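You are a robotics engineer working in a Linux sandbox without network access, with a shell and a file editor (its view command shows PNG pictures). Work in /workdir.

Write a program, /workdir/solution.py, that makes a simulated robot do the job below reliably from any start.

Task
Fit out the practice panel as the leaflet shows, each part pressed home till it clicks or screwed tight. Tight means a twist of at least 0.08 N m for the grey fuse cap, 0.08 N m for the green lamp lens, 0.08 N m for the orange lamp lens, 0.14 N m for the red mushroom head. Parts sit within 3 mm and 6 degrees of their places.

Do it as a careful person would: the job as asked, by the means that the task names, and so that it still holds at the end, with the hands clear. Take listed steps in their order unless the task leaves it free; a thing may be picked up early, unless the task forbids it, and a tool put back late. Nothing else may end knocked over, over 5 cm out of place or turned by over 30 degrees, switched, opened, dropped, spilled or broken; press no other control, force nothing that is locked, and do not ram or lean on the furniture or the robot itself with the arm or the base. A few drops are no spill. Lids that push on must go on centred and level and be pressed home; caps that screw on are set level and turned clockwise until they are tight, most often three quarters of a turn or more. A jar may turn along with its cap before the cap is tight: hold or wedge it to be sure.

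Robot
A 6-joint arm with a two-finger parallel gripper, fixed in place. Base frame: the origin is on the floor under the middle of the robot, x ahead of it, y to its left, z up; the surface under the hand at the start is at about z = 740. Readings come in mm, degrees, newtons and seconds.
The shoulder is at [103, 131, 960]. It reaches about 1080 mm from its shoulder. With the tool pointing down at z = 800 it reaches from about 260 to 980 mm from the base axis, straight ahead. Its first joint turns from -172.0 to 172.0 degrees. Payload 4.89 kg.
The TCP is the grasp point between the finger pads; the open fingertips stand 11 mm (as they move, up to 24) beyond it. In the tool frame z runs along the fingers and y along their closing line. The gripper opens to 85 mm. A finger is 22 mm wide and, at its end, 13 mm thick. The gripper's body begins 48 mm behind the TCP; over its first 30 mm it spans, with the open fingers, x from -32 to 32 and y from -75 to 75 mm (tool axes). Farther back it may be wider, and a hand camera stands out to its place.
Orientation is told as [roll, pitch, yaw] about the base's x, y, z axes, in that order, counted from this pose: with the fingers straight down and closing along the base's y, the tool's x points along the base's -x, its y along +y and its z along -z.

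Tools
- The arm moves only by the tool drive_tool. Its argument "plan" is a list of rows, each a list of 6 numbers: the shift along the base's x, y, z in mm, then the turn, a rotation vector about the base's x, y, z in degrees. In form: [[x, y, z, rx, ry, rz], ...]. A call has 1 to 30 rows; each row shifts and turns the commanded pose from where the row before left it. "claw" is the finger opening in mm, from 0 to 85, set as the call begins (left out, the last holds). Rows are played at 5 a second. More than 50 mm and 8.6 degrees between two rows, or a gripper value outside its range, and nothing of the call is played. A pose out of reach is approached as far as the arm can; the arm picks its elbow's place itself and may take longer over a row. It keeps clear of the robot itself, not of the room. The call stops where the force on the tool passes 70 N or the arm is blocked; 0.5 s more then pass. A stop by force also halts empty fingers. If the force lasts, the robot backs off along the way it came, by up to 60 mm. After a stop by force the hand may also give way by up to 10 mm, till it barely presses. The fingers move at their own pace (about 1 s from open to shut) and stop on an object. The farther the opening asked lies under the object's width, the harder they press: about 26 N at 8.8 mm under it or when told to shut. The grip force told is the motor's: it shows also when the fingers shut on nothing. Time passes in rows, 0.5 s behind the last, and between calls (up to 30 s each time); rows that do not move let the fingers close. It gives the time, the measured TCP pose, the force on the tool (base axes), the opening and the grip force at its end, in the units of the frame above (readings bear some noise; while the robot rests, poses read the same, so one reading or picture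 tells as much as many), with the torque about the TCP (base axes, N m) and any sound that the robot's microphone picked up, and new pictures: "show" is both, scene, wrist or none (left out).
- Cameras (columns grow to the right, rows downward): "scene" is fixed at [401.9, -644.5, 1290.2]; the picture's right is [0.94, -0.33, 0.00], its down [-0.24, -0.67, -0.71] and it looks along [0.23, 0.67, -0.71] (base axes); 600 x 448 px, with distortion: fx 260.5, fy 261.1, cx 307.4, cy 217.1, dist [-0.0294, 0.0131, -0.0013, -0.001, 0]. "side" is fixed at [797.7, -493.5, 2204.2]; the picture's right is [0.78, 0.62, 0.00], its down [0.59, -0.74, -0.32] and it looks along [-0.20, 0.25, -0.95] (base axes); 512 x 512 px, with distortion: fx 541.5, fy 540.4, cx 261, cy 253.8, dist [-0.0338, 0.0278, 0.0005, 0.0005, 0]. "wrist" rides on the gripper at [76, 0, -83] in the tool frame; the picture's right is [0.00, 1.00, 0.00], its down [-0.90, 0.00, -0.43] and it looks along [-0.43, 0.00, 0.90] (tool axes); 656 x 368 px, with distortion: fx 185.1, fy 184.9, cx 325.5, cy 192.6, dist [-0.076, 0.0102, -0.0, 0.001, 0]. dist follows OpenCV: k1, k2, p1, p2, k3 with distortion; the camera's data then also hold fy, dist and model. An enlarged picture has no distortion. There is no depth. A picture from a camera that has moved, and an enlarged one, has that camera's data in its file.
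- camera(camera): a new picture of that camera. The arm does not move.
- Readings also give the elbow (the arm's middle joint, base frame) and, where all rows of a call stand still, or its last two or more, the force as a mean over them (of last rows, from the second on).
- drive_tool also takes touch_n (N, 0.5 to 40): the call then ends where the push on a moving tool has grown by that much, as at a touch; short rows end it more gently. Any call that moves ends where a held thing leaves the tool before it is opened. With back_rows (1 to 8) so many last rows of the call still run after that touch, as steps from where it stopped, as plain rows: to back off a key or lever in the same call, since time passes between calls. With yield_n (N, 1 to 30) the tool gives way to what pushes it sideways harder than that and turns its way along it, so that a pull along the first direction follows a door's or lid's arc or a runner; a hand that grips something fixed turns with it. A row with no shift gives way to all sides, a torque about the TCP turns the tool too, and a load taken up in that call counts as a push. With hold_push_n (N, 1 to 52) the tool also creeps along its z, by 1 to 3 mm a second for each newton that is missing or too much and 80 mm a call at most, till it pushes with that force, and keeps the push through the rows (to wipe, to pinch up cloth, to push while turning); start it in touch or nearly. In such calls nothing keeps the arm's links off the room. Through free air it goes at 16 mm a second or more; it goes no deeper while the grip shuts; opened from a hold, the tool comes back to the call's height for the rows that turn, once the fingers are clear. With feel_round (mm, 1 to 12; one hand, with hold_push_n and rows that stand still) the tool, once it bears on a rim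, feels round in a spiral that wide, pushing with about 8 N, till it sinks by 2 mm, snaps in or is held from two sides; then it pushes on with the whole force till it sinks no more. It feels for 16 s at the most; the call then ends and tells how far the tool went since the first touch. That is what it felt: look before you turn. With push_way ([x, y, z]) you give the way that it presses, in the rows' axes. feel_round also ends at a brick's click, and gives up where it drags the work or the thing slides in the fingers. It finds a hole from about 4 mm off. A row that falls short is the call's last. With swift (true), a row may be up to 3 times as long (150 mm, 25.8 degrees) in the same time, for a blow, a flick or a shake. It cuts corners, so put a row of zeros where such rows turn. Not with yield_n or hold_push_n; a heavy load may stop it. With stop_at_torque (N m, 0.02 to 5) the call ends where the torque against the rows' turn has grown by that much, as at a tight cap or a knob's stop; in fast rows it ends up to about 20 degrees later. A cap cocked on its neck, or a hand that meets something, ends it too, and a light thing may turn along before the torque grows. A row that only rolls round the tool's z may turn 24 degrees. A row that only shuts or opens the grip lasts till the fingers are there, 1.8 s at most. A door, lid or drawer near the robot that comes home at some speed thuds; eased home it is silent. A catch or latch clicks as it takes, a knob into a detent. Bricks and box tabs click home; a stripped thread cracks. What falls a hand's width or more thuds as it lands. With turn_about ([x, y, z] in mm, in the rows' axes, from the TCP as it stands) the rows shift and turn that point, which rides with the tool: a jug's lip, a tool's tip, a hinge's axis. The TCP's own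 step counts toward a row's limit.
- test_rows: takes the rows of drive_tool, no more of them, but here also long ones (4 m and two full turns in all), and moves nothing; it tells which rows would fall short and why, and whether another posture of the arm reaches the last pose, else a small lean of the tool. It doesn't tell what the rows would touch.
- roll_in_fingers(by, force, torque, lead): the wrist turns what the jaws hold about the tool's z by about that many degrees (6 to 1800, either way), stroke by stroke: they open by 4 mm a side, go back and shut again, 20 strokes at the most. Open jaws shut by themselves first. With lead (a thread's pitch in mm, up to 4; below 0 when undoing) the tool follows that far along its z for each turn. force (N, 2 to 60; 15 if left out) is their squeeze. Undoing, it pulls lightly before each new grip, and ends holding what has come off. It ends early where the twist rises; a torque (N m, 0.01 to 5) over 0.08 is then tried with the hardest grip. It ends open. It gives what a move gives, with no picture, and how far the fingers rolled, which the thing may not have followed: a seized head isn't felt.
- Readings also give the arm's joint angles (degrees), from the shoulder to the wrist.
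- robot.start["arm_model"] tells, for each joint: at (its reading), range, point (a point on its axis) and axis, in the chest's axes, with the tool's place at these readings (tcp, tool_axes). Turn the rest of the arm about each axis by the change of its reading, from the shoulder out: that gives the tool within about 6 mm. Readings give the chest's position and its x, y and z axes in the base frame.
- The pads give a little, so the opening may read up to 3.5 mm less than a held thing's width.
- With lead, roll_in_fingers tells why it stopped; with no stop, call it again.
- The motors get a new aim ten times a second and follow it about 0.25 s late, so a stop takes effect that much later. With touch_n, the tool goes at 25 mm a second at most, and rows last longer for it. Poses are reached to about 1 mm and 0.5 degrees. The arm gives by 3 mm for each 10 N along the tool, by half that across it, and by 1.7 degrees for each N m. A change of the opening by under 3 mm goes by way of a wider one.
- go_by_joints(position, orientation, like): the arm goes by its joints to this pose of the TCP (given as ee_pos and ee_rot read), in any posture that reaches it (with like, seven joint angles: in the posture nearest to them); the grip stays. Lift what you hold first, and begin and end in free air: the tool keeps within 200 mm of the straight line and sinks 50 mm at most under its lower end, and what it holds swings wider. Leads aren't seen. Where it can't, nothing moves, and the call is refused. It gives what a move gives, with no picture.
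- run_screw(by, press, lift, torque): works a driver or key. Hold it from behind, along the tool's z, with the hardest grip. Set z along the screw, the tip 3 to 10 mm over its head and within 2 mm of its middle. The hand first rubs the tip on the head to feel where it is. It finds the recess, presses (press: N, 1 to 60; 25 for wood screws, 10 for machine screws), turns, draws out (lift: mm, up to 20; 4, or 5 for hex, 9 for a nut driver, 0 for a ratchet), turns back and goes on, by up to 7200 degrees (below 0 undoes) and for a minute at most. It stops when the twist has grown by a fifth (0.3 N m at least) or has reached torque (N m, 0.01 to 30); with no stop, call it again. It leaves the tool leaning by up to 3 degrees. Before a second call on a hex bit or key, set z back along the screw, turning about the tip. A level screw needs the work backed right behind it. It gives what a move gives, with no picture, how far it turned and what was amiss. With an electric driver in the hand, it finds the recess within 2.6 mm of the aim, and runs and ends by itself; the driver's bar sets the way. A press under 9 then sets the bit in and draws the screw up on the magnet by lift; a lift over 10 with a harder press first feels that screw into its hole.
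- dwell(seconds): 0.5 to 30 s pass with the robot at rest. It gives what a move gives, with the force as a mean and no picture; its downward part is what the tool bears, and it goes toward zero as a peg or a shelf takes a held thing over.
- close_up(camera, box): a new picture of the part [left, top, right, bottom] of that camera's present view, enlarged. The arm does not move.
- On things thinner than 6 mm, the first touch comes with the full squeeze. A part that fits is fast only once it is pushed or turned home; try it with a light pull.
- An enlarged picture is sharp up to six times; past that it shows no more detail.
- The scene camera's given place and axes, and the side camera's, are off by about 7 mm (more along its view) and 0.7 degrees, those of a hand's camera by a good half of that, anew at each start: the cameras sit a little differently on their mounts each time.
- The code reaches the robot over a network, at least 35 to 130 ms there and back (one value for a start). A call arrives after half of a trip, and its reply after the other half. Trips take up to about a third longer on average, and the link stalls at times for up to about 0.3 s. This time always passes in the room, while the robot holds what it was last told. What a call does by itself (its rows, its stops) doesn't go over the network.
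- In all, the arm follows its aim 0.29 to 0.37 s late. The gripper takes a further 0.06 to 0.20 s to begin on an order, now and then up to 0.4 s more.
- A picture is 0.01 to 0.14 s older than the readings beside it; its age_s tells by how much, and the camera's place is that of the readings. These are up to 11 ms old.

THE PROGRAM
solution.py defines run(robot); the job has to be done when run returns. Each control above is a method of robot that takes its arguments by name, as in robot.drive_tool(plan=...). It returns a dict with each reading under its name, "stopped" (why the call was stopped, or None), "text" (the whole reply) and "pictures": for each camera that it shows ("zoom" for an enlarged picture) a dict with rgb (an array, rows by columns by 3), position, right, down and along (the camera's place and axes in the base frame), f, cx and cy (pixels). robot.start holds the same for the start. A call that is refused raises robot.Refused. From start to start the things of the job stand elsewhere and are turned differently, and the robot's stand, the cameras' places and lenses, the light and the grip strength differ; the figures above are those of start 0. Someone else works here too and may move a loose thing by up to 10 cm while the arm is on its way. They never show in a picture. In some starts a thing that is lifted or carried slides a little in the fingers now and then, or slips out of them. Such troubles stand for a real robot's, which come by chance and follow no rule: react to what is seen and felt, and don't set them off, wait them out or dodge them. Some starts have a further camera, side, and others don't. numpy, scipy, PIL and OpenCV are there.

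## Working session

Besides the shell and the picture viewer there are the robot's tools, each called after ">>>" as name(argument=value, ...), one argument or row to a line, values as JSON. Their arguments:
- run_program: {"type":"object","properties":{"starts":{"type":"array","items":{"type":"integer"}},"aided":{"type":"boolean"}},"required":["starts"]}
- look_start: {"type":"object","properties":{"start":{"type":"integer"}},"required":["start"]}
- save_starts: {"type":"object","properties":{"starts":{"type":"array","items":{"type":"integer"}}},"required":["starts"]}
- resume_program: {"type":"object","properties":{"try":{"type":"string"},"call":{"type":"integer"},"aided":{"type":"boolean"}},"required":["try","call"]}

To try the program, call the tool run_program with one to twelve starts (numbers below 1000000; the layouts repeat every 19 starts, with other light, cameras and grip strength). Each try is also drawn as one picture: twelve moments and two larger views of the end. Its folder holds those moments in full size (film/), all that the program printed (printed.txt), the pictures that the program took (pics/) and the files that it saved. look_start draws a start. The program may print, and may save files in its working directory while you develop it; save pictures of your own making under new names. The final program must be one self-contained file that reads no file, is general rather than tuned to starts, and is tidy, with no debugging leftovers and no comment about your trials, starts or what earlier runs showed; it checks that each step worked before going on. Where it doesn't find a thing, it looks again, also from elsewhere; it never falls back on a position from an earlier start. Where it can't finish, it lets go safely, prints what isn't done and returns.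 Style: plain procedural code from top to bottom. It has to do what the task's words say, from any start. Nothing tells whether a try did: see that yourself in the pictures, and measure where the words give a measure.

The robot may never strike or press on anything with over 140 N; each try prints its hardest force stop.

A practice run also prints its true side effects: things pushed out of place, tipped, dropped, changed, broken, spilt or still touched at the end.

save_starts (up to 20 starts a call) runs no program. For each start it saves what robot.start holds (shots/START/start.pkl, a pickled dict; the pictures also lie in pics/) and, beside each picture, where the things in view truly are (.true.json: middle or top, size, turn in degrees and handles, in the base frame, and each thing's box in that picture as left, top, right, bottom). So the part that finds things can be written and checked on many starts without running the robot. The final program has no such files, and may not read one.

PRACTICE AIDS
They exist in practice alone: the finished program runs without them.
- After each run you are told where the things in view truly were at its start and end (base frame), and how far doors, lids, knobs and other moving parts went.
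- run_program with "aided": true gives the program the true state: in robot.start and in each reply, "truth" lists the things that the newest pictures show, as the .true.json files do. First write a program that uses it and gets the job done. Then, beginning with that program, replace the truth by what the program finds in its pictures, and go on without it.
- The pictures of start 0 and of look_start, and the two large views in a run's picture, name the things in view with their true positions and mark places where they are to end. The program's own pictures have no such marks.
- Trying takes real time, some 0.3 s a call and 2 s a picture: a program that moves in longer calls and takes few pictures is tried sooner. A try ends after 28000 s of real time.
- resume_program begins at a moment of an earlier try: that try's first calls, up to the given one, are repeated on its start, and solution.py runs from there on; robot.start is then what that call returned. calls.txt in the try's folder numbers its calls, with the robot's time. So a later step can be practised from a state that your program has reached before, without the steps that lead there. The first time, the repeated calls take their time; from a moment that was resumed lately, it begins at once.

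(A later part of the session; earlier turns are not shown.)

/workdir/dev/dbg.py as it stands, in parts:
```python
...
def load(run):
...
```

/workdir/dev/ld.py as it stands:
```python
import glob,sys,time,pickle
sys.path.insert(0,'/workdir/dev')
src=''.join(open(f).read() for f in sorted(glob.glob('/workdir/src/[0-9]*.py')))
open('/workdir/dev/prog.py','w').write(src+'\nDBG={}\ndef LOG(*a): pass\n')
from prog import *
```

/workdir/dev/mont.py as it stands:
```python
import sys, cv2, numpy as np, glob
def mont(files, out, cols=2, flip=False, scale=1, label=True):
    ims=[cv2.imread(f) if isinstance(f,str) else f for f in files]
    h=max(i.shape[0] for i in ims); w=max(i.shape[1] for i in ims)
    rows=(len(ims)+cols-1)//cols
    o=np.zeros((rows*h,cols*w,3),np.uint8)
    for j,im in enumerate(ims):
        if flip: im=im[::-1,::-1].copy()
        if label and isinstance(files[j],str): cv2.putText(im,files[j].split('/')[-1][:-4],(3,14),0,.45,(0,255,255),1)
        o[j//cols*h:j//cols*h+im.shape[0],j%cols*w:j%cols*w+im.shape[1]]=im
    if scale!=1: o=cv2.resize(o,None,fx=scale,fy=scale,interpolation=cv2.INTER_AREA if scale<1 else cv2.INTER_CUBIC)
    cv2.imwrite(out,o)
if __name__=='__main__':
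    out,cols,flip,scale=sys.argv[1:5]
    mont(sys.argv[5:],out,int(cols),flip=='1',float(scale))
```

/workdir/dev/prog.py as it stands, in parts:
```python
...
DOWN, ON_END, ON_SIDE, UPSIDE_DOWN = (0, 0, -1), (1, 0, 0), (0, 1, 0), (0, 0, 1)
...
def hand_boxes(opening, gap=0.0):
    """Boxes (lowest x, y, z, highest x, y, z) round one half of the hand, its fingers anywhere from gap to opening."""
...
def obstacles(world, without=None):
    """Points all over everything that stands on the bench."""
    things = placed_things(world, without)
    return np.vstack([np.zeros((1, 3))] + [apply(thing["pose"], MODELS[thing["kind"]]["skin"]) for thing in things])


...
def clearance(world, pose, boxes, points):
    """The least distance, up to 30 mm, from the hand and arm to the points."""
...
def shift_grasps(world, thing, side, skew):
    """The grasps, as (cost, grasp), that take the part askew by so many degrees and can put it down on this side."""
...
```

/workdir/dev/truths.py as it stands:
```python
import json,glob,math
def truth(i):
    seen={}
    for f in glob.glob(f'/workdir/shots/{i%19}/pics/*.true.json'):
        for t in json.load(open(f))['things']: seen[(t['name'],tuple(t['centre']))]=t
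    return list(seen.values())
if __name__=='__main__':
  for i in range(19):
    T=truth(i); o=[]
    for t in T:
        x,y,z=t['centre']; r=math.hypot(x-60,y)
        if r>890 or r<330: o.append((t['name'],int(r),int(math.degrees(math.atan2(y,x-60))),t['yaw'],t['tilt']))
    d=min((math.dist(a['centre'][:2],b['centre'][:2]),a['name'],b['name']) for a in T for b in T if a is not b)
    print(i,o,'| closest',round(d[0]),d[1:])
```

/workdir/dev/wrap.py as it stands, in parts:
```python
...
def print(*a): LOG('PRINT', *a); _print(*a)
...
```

>>> run_program(
  starts=[19,20,21,22,23,24],
)

```text
start 19: the program ran to its end; ended at 1389 s after 496 calls; force stops 0; side effects: none; picture: runs/021_start19/film.png
truly, at the start (base frame, mm): white fuse middle [669.0, 47.0, 759.0], turned 164.0 degrees; white fuse middle [683.0, -182.0, 759.0], turned 109.0 degrees; black power module middle [581.0, 355.0, 769.0], turned 150.0 degrees; white processor module middle [675.0, 184.0, 769.0], turned -73.0 degrees; blue input module middle [506.0, 310.0, 772.0], turned -128.0 degrees; red output module middle [417.0, 342.0, 772.0], turned 3.0 degrees; green terminal block middle [363.0, -145.0, 752.0], turned -46.0 degrees; orange terminal block middle [695.0, -88.0, 752.0], turned -116.0 degrees; clear relay middle [834.0, -314.0, 760.0], turned 1.0 degrees; clear relay middle [665.0, -446.0, 760.0], turned 77.0 degrees; clear relay middle [420.0, -388.0, 760.0], turned 81.0 degrees; grey fuse cap middle [394.0, -237.0, 754.0], turned -31.0 degrees; grey fuse cap middle [461.0, -515.0, 754.0], turned -72.0 degrees; green lamp lens middle [500.0, -383.0, 751.0], turned -98.0 degrees; orange lamp lens middle [355.0, -67.0, 751.0], turned -99.0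 degrees; red mushroom head middle [399.0, -327.0, 754.0], turned -75.0 degrees
truly, at the end (base frame, mm): black power module middle [528.0, 195.0, 799.0], turned -90.0 degrees; white processor module middle [528.0, 145.0, 799.0], turned -90.0 degrees; blue input module middle [528.0, 95.0, 802.0], turned -90.0 degrees; red output module middle [528.0, 45.0, 802.0], turned -90.0 degrees; green terminal block middle [520.0, 95.0, 838.0], turned -90.0 degrees; orange terminal block middle [520.0, 45.0, 838.0], turned 90.0 degrees; clear relay middle [533.0, -70.0, 806.0], turned -90.0 degrees; clear relay middle [533.0, -120.0, 806.0], turned 90.0 degrees; clear relay middle [533.0, -20.0, 806.0], turned 90.0 degrees; grey fuse cap middle [448.0, 190.0, 799.0], turned 124.0 degrees; grey fuse cap middle [448.0, 125.0, 799.0], turned 69.0 degrees; green lamp lens middle [448.0, 45.0, 790.0], turned -13.0 degrees; orange lamp lens middle [448.0, -25.0, 790.0], turned -30.0 degrees; red mushroom head middle [448.0, -115.0, 804.0], turned 34.0 degrees; grey duct lid middle [596.0, -55.0, 796.0], turned -90.0 degrees; dark parts rack middle [605.0, -315.0, 750.0], turned -90.0 degrees
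processor module: it slipped out of the fingers
input module: it has turned in the fingers
orange lens: the fingers met something on their way down
All parts are fitted.
real 1482 cpu 148 pics 84

start 20: the program ran to its end; ended at 1299 s after 473 calls; force stops 0; side effects: none; picture: runs/021_start20/film.png
truly, at the start (base frame, mm): white fuse middle [422.0, -155.0, 759.0], turned -21.0 degrees; white fuse middle [706.0, -119.0, 759.0], turned 96.0 degrees; black power module middle [573.0, 281.0, 769.0], turned 149.0 degrees; white processor module middle [747.0, 3.0, 769.0], turned 124.0 degrees; blue input module middle [461.0, 236.0, 772.0], turned 77.0 degrees; red output module middle [704.0, 329.0, 772.0], turned 14.0 degrees; green terminal block middle [709.0, -230.0, 752.0], turned -66.0 degrees; orange terminal block middle [476.0, -498.0, 752.0], turned -148.0 degrees; clear relay middle [908.0, -363.0, 760.0], turned 19.0 degrees; clear relay middle [633.0, -258.0, 760.0], turned 95.0 degrees; clear relay middle [810.0, -226.0, 760.0], turned 106.0 degrees; grey fuse cap middle [773.0, -89.0, 754.0], turned 115.0 degrees; grey fuse cap middle [550.0, -306.0, 754.0], turned 139.0 degrees; green lamp lens middle [421.0, -290.0, 751.0], turned 5.0 degrees; orange lamp lens middle [480.0, -286.0, 751.0], turned -39.0 degrees; red mushroom head middle [500.0, -417.0, 754.0], turned -134.0 degrees
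truly, at the end (base frame, mm): white fuse middle [498.0, 139.0, 789.0], turned 10.0 degrees; white fuse middle [498.0, 75.0, 789.0], turned 96.0 degrees; black power module middle [578.0, 145.0, 799.0], turned -90.0 degrees; white processor module middle [578.0, 95.0, 799.0], turned -90.0 degrees; blue input module middle [578.0, 45.0, 802.0], turned -90.0 degrees; red output module middle [578.0, -5.0, 802.0], turned -90.0 degrees; green terminal block middle [570.0, 45.0, 838.0], turned -90.0 degrees; orange terminal block middle [570.0, -5.0, 838.0], turned -90.0 degrees; clear relay middle [583.0, -170.0, 806.0], turned -90.0 degrees; clear relay middle [583.0, -70.0, 806.0], turned 90.0 degrees; clear relay middle [583.0, -121.0, 806.0], turned 90.0 degrees; grey fuse cap middle [498.0, 140.0, 799.0], turned -138.0 degrees; grey fuse cap middle [498.0, 75.0, 799.0], turned -110.0 degrees; green lamp lens middle [498.0, -5.0, 790.0], turned 120.0 degrees; orange lamp lens middle [498.0, -75.0, 790.0], turned 68.0 degrees; red mushroom head middle [498.0, -165.0, 804.0], turned -25.0 degrees
relay: the hand fell short of its goal
duct cover: it won't go into its seat
All parts are fitted.
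real 1345 cpu 130 pics 79

start 21: the program ran to its end; ended at 1302 s after 472 calls; force stops 0; side effects: none; picture: runs/021_start21/film.png
truly, at the start (base frame, mm): white fuse middle [778.0, -5.0, 759.0], turned 16.0 degrees; white fuse middle [806.0, -339.0, 759.0], turned 123.0 degrees; black power module middle [564.0, 431.0, 769.0], turned -68.0 degrees; white processor module middle [910.0, 408.0, 769.0], turned 166.0 degrees; blue input module middle [546.0, 539.0, 772.0], turned -68.0 degrees; red output module middle [643.0, 421.0, 772.0], turned 155.0 degrees; green terminal block middle [814.0, -387.0, 752.0], turned 62.0 degrees; orange terminal block middle [479.0, -96.0, 752.0], turned 160.0 degrees; clear relay middle [607.0, -183.0, 750.0], turned 68.0 degrees; clear relay middle [489.0, -365.0, 760.0], turned -140.0 degrees; clear relay middle [611.0, -424.0, 760.0], turned -13.0 degrees; grey fuse cap middle [714.0, -360.0, 754.0], turned 30.0 degrees; grey fuse cap middle [548.0, -154.0, 754.0], turned -19.0 degrees; green lamp lens middle [488.0, -159.0, 751.0], turned 72.0 degrees; orange lamp lens middle [484.0, 11.0, 751.0], turned -88.0 degrees; red mushroom head middle [494.0, -236.0, 754.0], turned 122.0 degrees
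truly, at the end (base frame, mm): white fuse middle [548.0, 225.0, 789.0], turned 167.0 degrees; black power module middle [628.0, 295.0, 799.0], turned -90.0 degrees; white processor module middle [628.0, 245.0, 799.0], turned -90.0 degrees; blue input module middle [628.0, 195.0, 802.0], turned -90.0 degrees; red output module middle [628.0, 145.0, 802.0], turned -90.0 degrees; green terminal block middle [620.0, 195.0, 838.0], turned -90.0 degrees; orange terminal block middle [620.0, 145.0, 838.0], turned -90.0 degrees; clear relay middle [633.0, 80.0, 806.0], turned -90.0 degrees; clear relay middle [633.0, 30.0, 806.0], turned -90.0 degrees; clear relay middle [633.0, -20.0, 806.0], turned -90.0 degrees; grey fuse cap middle [548.0, 225.0, 799.0], turned 171.0 degrees; grey fuse cap middle [548.0, 290.0, 799.0], turned 116.0 degrees; green lamp lens middle [548.0, 145.0, 790.0], turned 128.0 degrees; orange lamp lens middle [548.0, 75.0, 790.0], turned -7.0 degrees; red mushroom head middle [548.0, -15.0, 804.0], turned -125.0 degrees; grey duct lid middle [696.0, 45.0, 796.0], turned -90.0 degrees
green lens: the fingers didn't close on it as they should
All parts are fitted.
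real 1429 cpu 141 pics 80

start 22: the program ran to its end; ended at 1363 s after 483 calls; force stops 0; side effects: none; picture: runs/021_start22/film.png
truly, at the start (base frame, mm): white fuse middle [898.0, 251.0, 759.0], turned -172.0 degrees; white fuse middle [758.0, 349.0, 765.0], turned -6.0 degrees; black power module middle [79.0, 718.0, 769.0], turned 164.0 degrees; white processor module middle [551.0, 654.0, 769.0], turned 6.0 degrees; blue input module middle [291.0, 702.0, 772.0], turned -114.0 degrees; red output module middle [190.0, 761.0, 772.0], turned 151.0 degrees; green terminal block middle [612.0, 208.0, 752.0], turned -169.0 degrees; orange terminal block middle [837.0, 393.0, 748.0], turned -120.0 degrees; clear relay middle [655.0, 263.0, 760.0], turned -122.0 degrees; clear relay middle [708.0, 230.0, 760.0], turned -61.0 degrees; clear relay middle [799.0, 92.0, 760.0], turned 72.0 degrees; grey fuse cap middle [769.0, 167.0, 754.0], turned 96.0 degrees; grey fuse cap middle [936.0, 303.0, 754.0], turned 70.0 degrees; green lamp lens middle [713.0, 480.0, 751.0], turned 20.0 degrees; orange lamp lens middle [630.0, 129.0, 751.0], turned 120.0 degrees; red mushroom head middle [517.0, 240.0, 754.0], turned 66.0 degrees
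truly, at the end (base frame, mm): white fuse middle [369.0, 476.0, 789.0], turned -142.0 degrees; black power module middle [377.0, 582.0, 799.0], turned -45.0 degrees; white processor module middle [412.0, 547.0, 799.0], turned -45.0 degrees; blue input module middle [447.0, 511.0, 802.0], turned -45.0 degrees; red output module middle [483.0, 476.0, 802.0], turned -45.0 degrees; green terminal block middle [442.0, 506.0, 838.0], turned 135.0 degrees; orange terminal block middle [477.0, 470.0, 838.0], turned 135.0 degrees; clear relay middle [533.0, 434.0, 806.0], turned 135.0 degrees; clear relay middle [568.0, 399.0, 806.0], turned -45.0 degrees; clear relay middle [603.0, 363.0, 806.0], turned -45.0 degrees; grey fuse cap middle [324.0, 522.0, 799.0], turned -131.0 degrees; grey fuse cap middle [370.0, 476.0, 799.0], turned -160.0 degrees; green lamp lens middle [426.0, 419.0, 790.0], turned 91.0 degrees; orange lamp lens middle [476.0, 370.0, 790.0], turned -131.0 degrees; red mushroom head middle [539.0, 306.0, 804.0], turned 126.0 degrees; grey duct lid middle [602.0, 453.0, 795.0], turned -45.0 degrees
All parts are fitted.
real 1464 cpu 132 pics 79

start 23: the program ran to its end; ended at 1346 s after 474 calls; force stops 0; side effects: none; picture: runs/021_start23/film.png
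truly, at the start (base frame, mm): white fuse middle [540.0, -434.0, 759.0], turned -140.0 degrees; white fuse middle [476.0, -258.0, 759.0], turned -82.0 degrees; black power module middle [701.0, 257.0, 769.0], turned -163.0 degrees; white processor module middle [644.0, 55.0, 769.0], turned -92.0 degrees; blue input module middle [718.0, 150.0, 772.0], turned -113.0 degrees; red output module middle [618.0, 329.0, 772.0], turned -31.0 degrees; green terminal block middle [714.0, -79.0, 752.0], turned -164.0 degrees; orange terminal block middle [750.0, -353.0, 752.0], turned 179.0 degrees; clear relay middle [401.0, -213.0, 760.0], turned -137.0 degrees; clear relay middle [700.0, 46.0, 760.0], turned 175.0 degrees; clear relay middle [690.0, -435.0, 754.0], turned 20.0 degrees; grey fuse cap middle [699.0, -160.0, 754.0], turned 2.0 degrees; grey fuse cap middle [441.0, -339.0, 754.0], turned -20.0 degrees; green lamp lens middle [376.0, -55.0, 751.0], turned -150.0 degrees; orange lamp lens middle [388.0, -417.0, 751.0], turned -88.0 degrees; red mushroom head middle [792.0, -258.0, 754.0], turned 156.0 degrees
truly, at the end (base frame, mm): white fuse middle [448.0, 125.0, 789.0], turned -80.0 degrees; white fuse middle [448.0, 190.0, 789.0], turned -22.0 degrees; black power module middle [528.0, 195.0, 799.0], turned -90.0 degrees; white processor module middle [528.0, 145.0, 799.0], turned -90.0 degrees; blue input module middle [528.0, 95.0, 802.0], turned -90.0 degrees; red output module middle [528.0, 45.0, 802.0], turned -90.0 degrees; green terminal block middle [520.0, 95.0, 838.0], turned 90.0 degrees; orange terminal block middle [520.0, 45.0, 838.0], turned 90.0 degrees; clear relay middle [533.0, -70.0, 806.0], turned -90.0 degrees; clear relay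 middle [533.0, -20.0, 806.0], turned 90.0 degrees; clear relay middle [533.0, -120.0, 806.0], turned -90.0 degrees; grey fuse cap middle [448.0, 190.0, 799.0], turned 129.0 degrees; grey fuse cap middle [448.0, 125.0, 799.0], turned 128.0 degrees; green lamp lens middle [448.0, 45.0, 790.0], turned 88.0 degrees; orange lamp lens middle [448.0, -25.0, 790.0], turned 37.0 degrees; red mushroom head middle [448.0, -115.0, 804.0], turned -124.0 degrees
orange terminal block: the fingers didn't close on it as they should
All parts are fitted.
real 1385 cpu 136 pics 78

start 24: the program ran to its end; ended at 1560 s after 586 calls; force stops 0; side effects: none; picture: runs/021_start24/film.png
truly, at the start (base frame, mm): white fuse middle [516.0, -173.0, 759.0], turned -95.0 degrees; white fuse middle [810.0, -94.0, 759.0], turned 146.0 degrees; black power module middle [756.0, 478.0, 769.0], turned -141.0 degrees; white processor module middle [749.0, 304.0, 769.0], turned -115.0 degrees; blue input module middle [908.0, 428.0, 772.0], turned -111.0 degrees; red output module middle [570.0, 409.0, 772.0], turned 119.0 degrees; green terminal block middle [889.0, -330.0, 752.0], turned 140.0 degrees; orange terminal block middle [728.0, 8.0, 752.0], turned 97.0 degrees; clear relay middle [807.0, -239.0, 760.0], turned 175.0 degrees; clear relay middle [583.0, -174.0, 760.0], turned -35.0 degrees; clear relay middle [520.0, -268.0, 760.0], turned 13.0 degrees; grey fuse cap middle [791.0, 20.0, 754.0], turned 166.0 degrees; grey fuse cap middle [474.0, -62.0, 754.0], turned -91.0 degrees; green lamp lens middle [505.0, -217.0, 751.0], turned 16.0 degrees; orange lamp lens middle [817.0, -365.0, 751.0], turned 155.0 degrees; red mushroom head middle [584.0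, -285.0, 754.0], turned 82.0 degrees
truly, at the end (base frame, mm): white fuse middle [548.0, 240.0, 789.0], turned -65.0 degrees; white fuse middle [548.0, 175.0, 789.0], turned 162.0 degrees; black power module middle [628.0, 245.0, 799.0], turned -90.0 degrees; white processor module middle [628.0, 195.0, 799.0], turned -90.0 degrees; blue input module middle [628.0, 145.0, 802.0], turned -90.0 degrees; red output module middle [628.0, 95.0, 802.0], turned -90.0 degrees; green terminal block middle [620.0, 145.0, 838.0], turned -90.0 degrees; orange terminal block middle [728.0, 8.0, 752.0], turned 97.0 degrees; clear relay middle [633.0, -70.0, 806.0], turned 90.0 degrees; clear relay middle [633.0, 30.0, 806.0], turned -90.0 degrees; clear relay middle [633.0, -20.0, 806.0], turned -90.0 degrees; grey fuse cap middle [548.0, 240.0, 799.0], turned -90.0 degrees; grey fuse cap middle [548.0, 175.0, 799.0], turned 16.0 degrees; green lamp lens middle [548.0, 95.0, 790.0], turned 121.0 degrees; orange lamp lens middle [548.0, 25.0, 790.0], turned -102.0 degrees; red mushroom head middle [548.0, -65.0, 804.0], turned -172.0 degrees
orange terminal block: the fingers met something on their way down
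orange terminal block: the fingers met something on their way down
orange terminal block: the fingers didn't close on it as they should
orange terminal block: the hand can't get hold of it
orange terminal block: the hand can't get hold of it
orange terminal block: the hand can't get hold of it
orange terminal block: the hand can't get hold of it
orange terminal block: the hand can't get hold of it
orange terminal block: the hand can't get hold of it
orange terminal block: it is nowhere to be seen
Not done: orange terminal block
real 1790 cpu 238 pics 135
```

```bash
cd /workdir; grep -n -A22 -m1 "orange terminal" runs/021_start24/log.txt | cut -c1-240; echo; grep -B6 -A3 "PRINT [a-z]" runs/021_start19/log.txt | cut -c1-220
```

```text
47:369s c167 p41 shift orange terminal block [728.14 7.84 752.42] [0.00 0.00 1.00] 17 17 29.00 0.00
48-384s c170 p42 measure 1 orange terminal block 0.76 [-0.20 -0.33 0.00 0.00 0.00 0.63]
49-386s c172 p42   ! drive_tool stopped in row 2: the force on the tool changed by as much as was asked; the commanded pose now lies on the ro None [730.20 8.50 781.40] [0.00 0.70 0.70] 29.00
50-389s c172 p42 PRINT orange terminal block: the fingers met something on their way down
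51-401s c179 p45 search 3 [[orange terminal block [[728.07 7.78 752.42] [0.00 0.00 1.00]]]] 1.06
52-401s c179 p45 shift orange terminal block [728.07 7.78 752.42] [0.00 0.00 1.00] 17 17 29.00 0.00
53-414s c181 p46 measure 1 orange terminal block 0.65 [0.33 0.71 0.00 0.00 0.00 0.24]
54-415s c183 p46   ! drive_tool stopped in row 3: the force on the tool changed by as much as was asked; the commanded pose now lies on the ro None [731.10 10.20 777.60] [0.90 -0.10 0.00] 29.00
55-419s c183 p46 PRINT orange terminal block: the fingers met something on their way down
56-428s c190 p49 search 3 [[orange terminal block [[728.03 9.06 748.62] [0.00 -1.00 0.00]]]] 2.11
57-428s c190 p49 shift fuse cap [791.08 20.46 754.14] [0.00 0.00 1.00] 25.80 25.80 37.80 0.00
58-451s c192 p50 measure 1 fuse cap 0.83 [0.13 0.25 0.00 0.00 0.00 0.00]
59-461s c198 p50 shut 0.00 32.50 [-0.30 0.00 -0.70]
60-464s c199 p50 PRINT orange terminal block: the fingers didn't close on it as they should
61-465s c200 p50 PRINT orange terminal block: the hand can't get hold of it
62-477s c206 p53 search 3 [[orange terminal block [[727.69 11.35 752.42] [0.00 0.00 -1.00]]] [fuse cap [[784.49 100.92 754.14] [0.00 0.00 1.00]]]] 2.84
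63-477s c206 p53 shift fuse cap [784.49 100.92 754.14] [0.00 0.00 1.00] 25.80 25.80 37.80 0.00
64-498s c208 p54 measure 1 fuse cap 0.83 [0.01 0.11 0.00 0.00 0.00 0.00]
65-507s c214 p54 shut 25.30 40.10 [0.90 -0.10 -0.10]
66-512s c217 p55 grip True [0.65 0.65] [0.00 0.00 0.00]
67-515s c219 p55   ! drive_tool stopped in row 13: the force on the tool changed by as much as was asked; the commanded pose now lies on the r None [824.20 276.60 766.60] [-0.50 0.40 1.10] 25.30
68-518s c219 p55 release [824.67 276.77 740.17] [-0.06 0.03 -0.00] True
69-521s c221 p55 PRINT orange terminal block: the hand can't get hold of it

175s c68 p28 push {'hold_push_n': 25, 'yield_n': 2} [528.01 194.81 770.66] [-2.20 -0.90 24.60]
179s c68 p28 release [528.02 194.89 770.30] [-0.01 -0.08 0.37] True
182s c70 p28 grasp processor module [675.09 184.56 768.95] [0.00 0.00 1.00] 56 56 68.00 0.00
188s c72 p29 measure 1 processor module 0.70 [0.11 0.13 0.00 0.00 0.00 0.05]
198s c78 p29 shut 56.00 40.70 [-0.30 0.60 -0.20]
200s c79 p29   ! drive_tool stopped in row 5: the held thing left the tool; the commanded pose is now the measured one None [676.50 185.30 864.20] [0.00 0.40 -0.10] 0.00
202s c79 p29 PRINT processor module: it slipped out of the fingers
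212s c85 p32 search 3 [[processor module [[676.94 185.05 768.95] [0.00 0.00 1.00]]]] 2.18
212s c85 p32 grasp processor module [676.94 185.05 768.95] [0.00 0.00 1.00] 56 56 68.00 0.00
223s c87 p33 measure 1 processor module 0.70 [-0.05 0.23 0.00 0.00 0.00 0.27]
--
249s c101 p34 push {'hold_push_n': 25, 'yield_n': 2} [527.90 145.38 770.40] [1.50 0.90 24.30]
252s c101 p34 release [528.03 144.89 770.30] [-0.13 0.48 0.10] True
256s c103 p34 grasp input module [506.16 310.27 772.30] [0.00 0.00 1.00] 56 56 68.00 0.00
262s c105 p35 measure 1 input module 0.75 [0.09 -0.12 0.00 0.00 0.00 0.28]
272s c111 p35 shut 56.00 41.30 [0.30 0.00 0.70]
278s c114 p36 grip False [0.37 0.59] [-0.55 19.13 -1.40]
278s c114 p36 PRINT input module: it has turned in the fingers
285s c117 p37 grip True [0.57 0.59] [0.00 0.00 0.00]
288s c119 p37   ! drive_tool stopped in row 14: the force on the tool changed by as much as was asked; the commanded pose now lies on the r None [600.10 348.10 809.30] [0.00 0.80 1.20] 56.00
292s c119 p37 release [598.26 347.04 740.30] [-0.05 -0.17 0.00] True
--
1033s c402 p73 roll 150 150.00 [447.80 -115.70 820.70]
1047s c404 p73   ! roll_in_fingers the twist at the wrist rose to the torque asked for None [447.40 -115.40 818.40] [-0.30 0.10 -0.30] 58.00
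1047s c404 p73 roll 150 18.00 [447.40 -115.40 818.40]
1062s c405 p73 shift orange lens [354.91 -66.05 751.82] [0.00 0.00 1.00] 30 30 42.00 10.00
1070s c407 p74 measure 1 orange lens 0.75 [0.21 -0.71 0.00 0.00 0.00 0.00]
1072s c409 p74   ! drive_tool stopped in row 4: the force on the tool changed by as much as was asked; the commanded pose now lies on the ro None [361.50 -66.00 764.00] [-1.00 0.90 1.40] 42.20
1076s c409 p74 PRINT orange lens: the fingers met something on their way down
1083s c414 p76 search 2 [[orange lens [[354.94 -66.68 751.82] [0.00 0.00 1.00]]]] 1.22
1083s c414 p76 shift orange lens [354.94 -66.68 751.82] [0.00 0.00 1.00] 30 30 42.00 10.00
1093s c416 p77 measure 1 orange lens 0.76 [0.44 -0.20 0.00 0.00 0.00 0.00]
```

```bash
cd /workdir; for s in 20 21 23; do echo == $s; grep -B8 -A4 "PRINT [a-z]" runs/021_start$s/log.txt | cut -c1-220; done
```

```text
== 20
414s c188 p42 shut 28.20 30.20 [0.50 -0.10 -0.10]
420s c191 p43 grip True [0.63 0.65] [-0.00 -0.32 -0.00]
428s c196 p43   ! drive_tool None snap [582.80 -120.90 825.30] [-0.50 0.80 24.60] 28.20
428s c196 p43 push {'hold_push_n': 25, 'yield_n': 2} [582.94 -120.58 786.18] [-0.50 0.80 24.60]
431s c196 p43 release [583.13 -120.21 785.16] [-0.19 -0.36 1.02] True
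434s c198 p43 shift relay [908.53 -363.06 760.66] [0.00 0.00 1.00] 28 28 40.00 10.00
439s c200 p44 measure 1 relay 0.71 [-0.14 -0.32 0.00 0.00 0.00 -0.30]
449s c206 p44 shut 27.90 29.50 [-0.20 0.10 -0.10]
458s c208 p44 PRINT relay: the hand fell short of its goal
462s c211 p45 grip True [0.71 0.70] [0.06 0.35 0.00]
465s c213 p45   ! drive_tool stopped in row 13: the force on the tool changed by as much as was asked; the commanded pose now lies on the r None [571.70 300.00 777.00] [-0.40 0.40 -0.50] 27.90
468s c213 p45 release [573.52 300.32 740.16] [0.04 0.13 -0.16] True
471s c215 p45 grasp relay [573.52 300.32 760.66] [0.00 0.00 1.00] 28 28 40.00 0.00
--
532s c249 p49 push {'hold_push_n': 10, 'yield_n': 2} [646.16 -104.94 793.61] [-0.70 -1.20 9.60]
535s c250 p50 grip True [0.65 0.70] [0.00 0.00 0.00]
535s c251 p50   ! drive_tool stopped in row 12: it sank and bears again, or is held from two sides; the commanded pose is now the measured  None [645.70 -105.40 816.80] [0.20 1.30 1.50] 31.60
535s c251 p50 push {'hold_push_n': 10, 'feel_round': 2.5} [645.85 -105.90 794.11] [0.20 1.30 1.50]
543s c252 p51 grip True [0.64 0.68] [0.00 0.00 0.00]
550s c257 p51   ! drive_tool stopped in row 12: it sank and bears again, or is held from two sides; the commanded pose is now the measured  None [645.20 -104.90 816.30] [1.70 -0.40 0.60] 31.80
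550s c257 p51 push {'hold_push_n': 10, 'feel_round': 4} [645.58 -105.37 793.61] [1.70 -0.40 0.60]
556s c258 p52 grip False [0.44 0.61] [-0.77 -1.14 7.14]
556s c258 p52 PRINT duct cover: it won't go into its seat
563s c261 p53 grip True [0.49 0.59] [0.00 0.00 0.00]
566s c263 p53   ! drive_tool stopped in row 4: the force on the tool changed by as much as was asked; the commanded pose now lies on the ro None [645.70 299.00 776.70] [0.30 0.80 -1.20] 31.40
568s c263 p53 release [649.56 299.73 740.16] [-0.02 -0.01 15.30] False
571s c265 p53 grasp duct cover [649.56 299.73 744.91] [0.00 0.00 1.00] 31 31 43.00 0.00
== 21
1069s c411 p73 roll 150 150.00 [548.00 75.10 809.30]
1082s c413 p73 roll 150 150.00 [548.00 74.30 809.00]
1096s c415 p73 roll 150 150.00 [548.10 75.10 808.60]
1110s c417 p73   ! roll_in_fingers the twist at the wrist rose to the torque asked for None [547.60 75.10 806.80] [0.30 0.20 -0.40] 45.60
1110s c417 p73 roll 150 102.00 [547.60 75.10 806.80]
1128s c418 p73 grasp green lens [488.05 -158.28 751.85] [0.00 0.00 1.00] 30 30 42.00 0.00
1131s c420 p74 measure 1 green lens 0.82 [0.36 -0.54 0.00 0.00 0.00 0.00]
1140s c426 p74 shut 0.00 17.50 [-0.40 -0.20 0.30]
1144s c427 p74 PRINT green lens: the fingers didn't close on it as they should
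1153s c434 p77 search 3 [[green lens [[475.56 -75.78 751.85] [0.00 0.00 1.00]]]] 1.26
1153s c434 p77 grasp green lens [475.56 -75.78 751.85] [0.00 0.00 1.00] 30 30 42.00 0.00
1157s c436 p78 measure 1 green lens 0.83 [0.23 -0.07 0.00 0.00 0.00 0.00]
1167s c442 p78 shut 29.60 22.60 [0.10 0.10 -0.20]
== 23
305s c132 p35 shut 30.00 37.70 [-0.80 0.10 0.30]
313s c135 p36 grip True [0.82 0.83] [0.00 0.00 0.00]
321s c140 p36   ! drive_tool None snap [520.10 94.80 860.10] [-0.80 0.80 16.70] 30.00
321s c140 p36 push {'hold_push_n': 14, 'yield_n': 2} [520.10 94.66 826.21] [-0.80 0.80 16.70]
324s c140 p36 release [519.93 95.05 826.21] [0.17 -0.38 0.00] True
328s c142 p36 grasp orange terminal block [749.64 -352.83 752.51] [0.00 0.00 1.00] 19.60 19.60 31.60 0.00
332s c144 p37 measure 1 orange terminal block 0.75 [0.59 0.10 0.00 0.00 0.00 -0.50]
341s c150 p37 shut 0.00 30.00 [0.10 0.40 0.10]
345s c151 p37 PRINT orange terminal block: the fingers didn't close on it as they should
357s c158 p40 search 3 [[orange terminal block [[694.24 -317.42 752.51] [0.00 0.00 1.00]]]] 1.23
357s c158 p40 grasp orange terminal block [694.24 -317.42 752.51] [0.00 0.00 1.00] 19.60 19.60 31.60 0.00
366s c160 p41 measure 1 orange terminal block 0.76 [-0.03 0.24 0.00 0.00 0.00 -0.01]
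376s c166 p41 shut 19.50 37.90 [-0.50 0.10 0.00]
```

```bash
cd /workdir; cat > /tmp/v1.py <<'EOF'
import sys; sys.path.insert(0,'/workdir/dev')
from dbg import *
D=load('021_start24'); V=D['views']
E=load('021_start20'); W=E['views']
mont([V[41]['rgb'][...,::-1],V[43]['rgb'][...,::-1]]+[W[i]['rgb'][...,::-1] for i in (48,49,51,52)],'/workdir/pics/a.png',2)
w=D['world']; w['things']=D['first']; w['panel']=w['things'][0]; w['tried']=[]
print(w['panel']['pose'][:3,3])
EOF
python3 /tmp/v1.py; grep -h -A7 "grasp duct" runs/021_start*/log.txt | grep -v "measure\|shut" | cut -c1-170; sed -n '205,210p' runs/021_start20/calls.txt | cut -c1-400
```

```text
[613.01  80.01 740.12]
576s c259 p53 grasp duct cover [764.55 358.97 745.05] [0.00 0.00 1.00] 31 31 43.00 0.00
603s c270 p55 grip True [0.66 0.66] [0.00 0.00 0.00]
611s c275 p55 push {'hold_push_n': 10, 'yield_n': 2} [596.14 -54.79 791.40] [1.00 -0.30 9.80]
614s c276 p56 grip True [0.66 0.71] [0.00 0.00 0.00]
614s c276 p56 release [596.05 -55.10 791.30] [0.10 0.31 0.10] False
614s c277 p56   ! drive_tool None snap [595.90 -54.40 816.20] [0.20 0.60 0.70] 38.70
--
504s c233 p47 grasp duct cover [745.77 182.99 744.91] [0.00 0.00 1.00] 31 31 43.00 0.00
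523s c244 p49 grip True [0.65 0.70] [0.00 -2.44 -0.00]
532s c249 p49 push {'hold_push_n': 10, 'yield_n': 2} [646.16 -104.94 793.61] [-0.70 -1.20 9.60]
535s c250 p50 grip True [0.65 0.70] [0.00 0.00 0.00]
535s c251 p50 push {'hold_push_n': 10, 'feel_round': 2.5} [645.85 -105.90 794.11] [0.20 1.30 1.50]
--
571s c265 p53 grasp duct cover [649.56 299.73 744.91] [0.00 0.00 1.00] 31 31 43.00 0.00
590s c276 p55 grip True [0.69 0.71] [0.00 0.00 0.00]
598s c281 p55 push {'hold_push_n': 10, 'yield_n': 2} [646.10 -105.62 791.36] [-0.60 1.40 10.50]
601s c282 p56 grip True [0.71 0.72] [0.00 0.00 0.00]
601s c282 p56 release [646.13 -105.23 791.16] [-0.03 -0.39 0.20] False
601s c283 p56   ! drive_tool None snap [646.00 -105.70 816.70] [-0.20 -0.40 -0.70] 39.20
--
552s c249 p50 grasp duct cover [806.15 390.06 745.07] [0.00 0.00 1.00] 31 31 43.00 0.00
578s c260 p52 grip True [0.64 0.66] [0.00 0.00 0.00]
586s c265 p52 push {'hold_push_n': 10, 'yield_n': 2} [696.10 45.08 791.42] [-1.30 -0.20 9.80]
589s c266 p53 grip True [0.66 0.70] [0.00 0.00 0.00]
589s c266 p53 release [695.82 45.01 791.32] [0.28 0.06 0.10] False
589s c267 p53   ! drive_tool None snap [696.00 44.80 816.60] [0.10 -0.30 -0.30] 39.20
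--
550s c248 p50 grasp duct cover [293.29 847.96 744.87] [0.00 0.00 1.00] 31 31 43.00 0.00
576s c259 p52 grip True [0.68 0.70] [0.00 0.00 0.00]
584s c264 p52 push {'hold_push_n': 10, 'yield_n': 2} [602.28 453.16 791.32] [0.10 0.20 9.50]
587s c265 p53 grip True [0.70 0.73] [0.00 0.00 0.00]
587s c265 p53 release [601.68 453.39 791.12] [0.60 -0.23 0.20] False
--
538s c245 p50 grasp duct cover [446.25 428.53 744.96] [0.00 0.00 1.00] 31 31 43.00 0.00
564s c256 p52 grip True [0.73 0.75] [0.00 0.00 0.00]
573s c261 p52 push {'hold_push_n': 10, 'yield_n': 2} [596.34 -55.37 791.51] [1.40 2.40 9.00]
576s c262 p53 grip True [0.73 0.74] [0.00 0.00 0.00]
576s c262 p53 release [595.91 -54.96 791.21] [0.43 -0.41 0.30] False
576s c263 p53   ! drive_tool None snap [596.10 -56.20 816.30] [-0.90 0.50 -0.40] 39.00
--
839s c375 p109 grasp duct cover [565.59 512.73 744.87] [0.00 0.00 1.00] 31 31 43.00 0.00
861s c386 p111 grip True [0.77 0.78] [-0.01 2.88 -0.00]
869s c391 p111 push {'hold_push_n': 10, 'yield_n': 2} [695.70 -5.13 791.64] [1.50 0.90 9.70]
872s c392 p112 grip True [0.79 0.79] [0.00 0.00 0.00]
872s c392 p112 release [696.09 -4.90 791.12] [-0.39 -0.22 0.52] False
872s c393 p112   ! drive_tool None snap [695.70 -5.00 819.70] [0.60 0.30 0.40] 39.10
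205 449.1 s drive_tool
206 450.6 s drive_tool
207 452.7 s drive_tool
208 458.4 s drive_tool
209 459.9 s drive_tool
210 461.8 s drive_tool
```

View /workdir/pics/a.png

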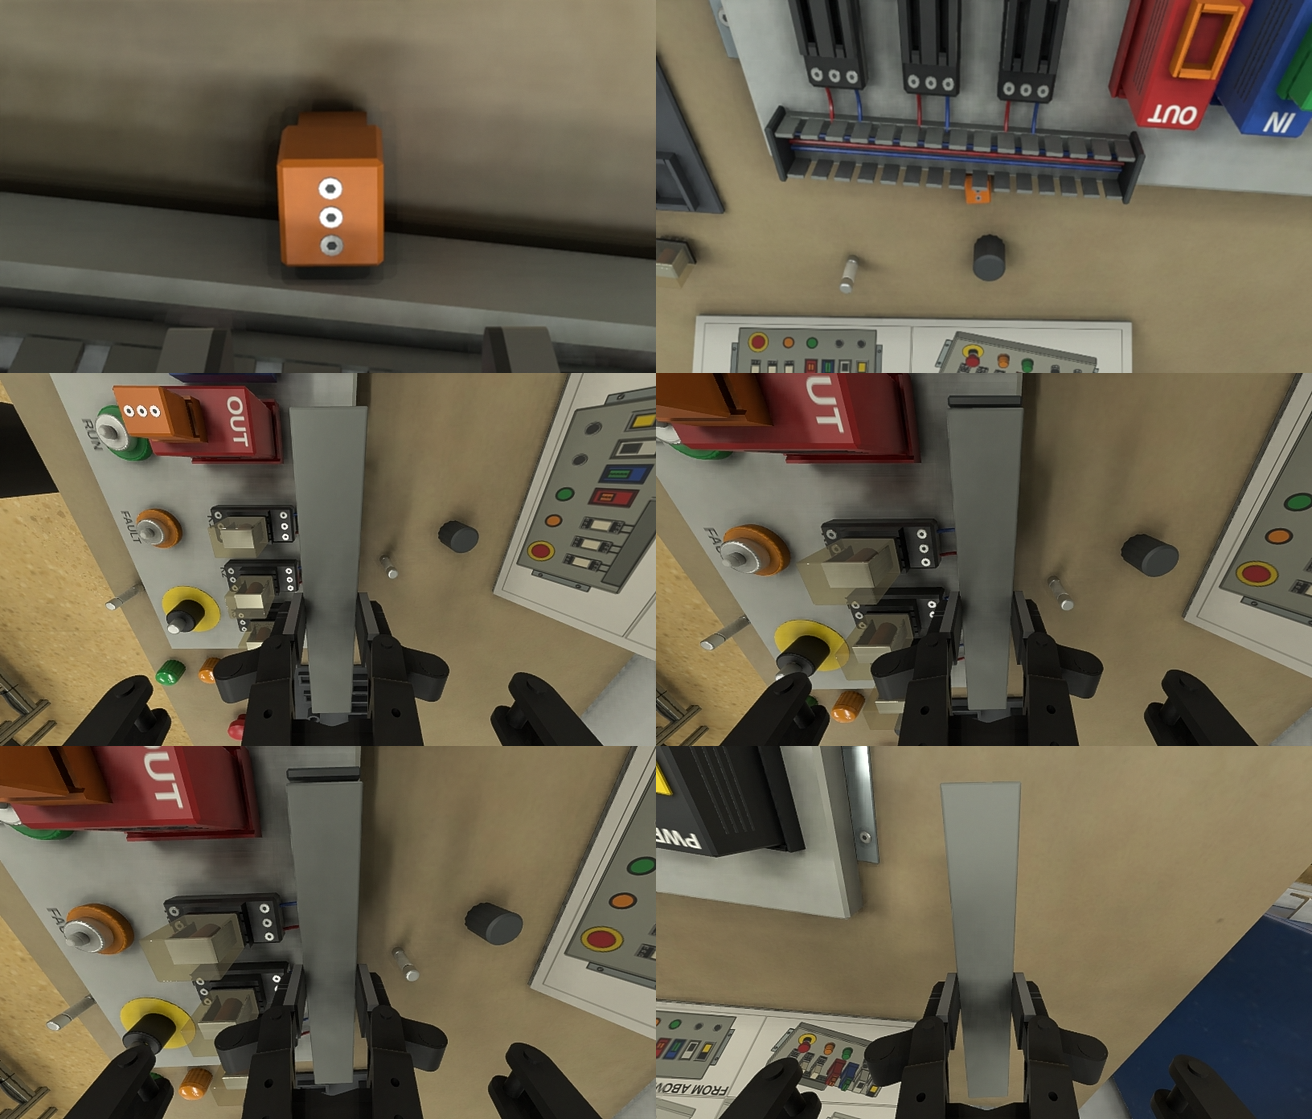

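```bash
cd /workdir; cat > /tmp/v2.py <<'EOF'
import sys; sys.path.insert(0,'/workdir/dev')
from dbg import *
D=pickle.load(open('runs/021_start24/dbg.pkl','rb')); w=D['world']; w['things']=[dict(t) for t in D['searches'][1]['things']]; w['panel']=w['things'][0]; w['tried']=[]
th=[t for t in w['things'] if t['kind']=='orange terminal block'][0]; th['pose']=[t for t in D['first'] if t['kind']=='orange terminal block'][0]['pose']
print(th['pose'], w['panel']['pose'])
pts=obstacles(w,th)
for c,g in sorted(shift_grasps(w,th,DOWN,0),key=lambda o:o[0])[:12]:
    T=th['pose']@g['tool']; b=hand_boxes(g['opening'],g['span'])
    print(round(c,2),T[:3,3],T[:3,2],T[:3,0],g['opening'],[round(clearance(w,T,b[i:i+1],pts),1) for i in range(5)])
print(D['views'][41]['hand'])
EOF
python3 /tmp/v2.py
```

```text
[[  0.99  -0.12   0.   728.14]
 [  0.12   0.99   0.     7.84]
 [  0.     0.     1.   740.12]
 [  0.     0.     0.     1.  ]] [[  1.    -0.     0.   613.01]
 [  0.     1.     0.    80.01]
 [  0.     0.     1.   740.12]
 [  0.     0.     0.     1.  ]]
-8.99 [731.12   8.2  768.07] [-0. -0. -1.] [ 0.99  0.12 -0.  ] 29.0 [np.float64(2.0), np.float64(2.2), np.float64(6.5), np.float64(20.4), np.float64(30.0)]
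-7.94 [733.13   8.44 767.36] [-0.17 -0.02 -0.98] [ 0.98  0.12 -0.17] 29.0 [np.float64(2.2), np.float64(7.2), np.float64(9.0), np.float64(23.5), np.float64(30.0)]
-6.99 [731.12   8.2  774.07] [ 0.  0. -1.] [-0.99 -0.12 -0.  ] 29.0 [np.float64(2.0), np.float64(2.2), np.float64(12.5), np.float64(26.4), np.float64(30.0)]
-6.09 [734.16   8.57 773.27] [-0.17 -0.02 -0.98] [-0.98 -0.12  0.17] 29.0 [np.float64(2.3), np.float64(7.8), np.float64(15.0), np.float64(29.5), np.float64(30.0)]
-5.34 [738.81   9.13 768.11] [-0.34 -0.04 -0.94] [-0.93 -0.11  0.34] 24.0 [np.float64(3.8), np.float64(15.3), np.float64(18.3), np.float64(30.0), np.float64(30.0)]
-4.61 [742.21   9.54 768.66] [-0.5  -0.06 -0.87] [-0.86 -0.1   0.5 ] 29.0 [np.float64(4.4), np.float64(18.5), np.float64(20.5), np.float64(22.1), np.float64(30.0)]
-4.6 [737.03   8.91 771.96] [-0.34 -0.04 -0.94] [ 0.93  0.11 -0.34] 29.0 [np.float64(2.1), np.float64(13.0), np.float64(19.7), np.float64(30.0), np.float64(30.0)]
-0.99 [740.62   9.34 771.89] [-0.5  -0.06 -0.87] [ 0.86  0.1  -0.5 ] 29.0 [np.float64(1.7), np.float64(19.3), np.float64(24.1), np.float64(25.3), np.float64(27.2)]
1.76 [741.82   9.49 772.55] [-0.64 -0.08 -0.77] [-0.76 -0.09  0.64] 29.0 [np.float64(1.7), np.float64(17.9), np.float64(17.8), np.float64(15.5), np.float64(25.3)]
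[[  0.99   0.12  -0.   733.3 ]
 [  0.12  -0.99   0.     3.9 ]
 [ -0.    -0.    -1.   842.4 ]
 [  0.     0.     0.     1.  ]]
```

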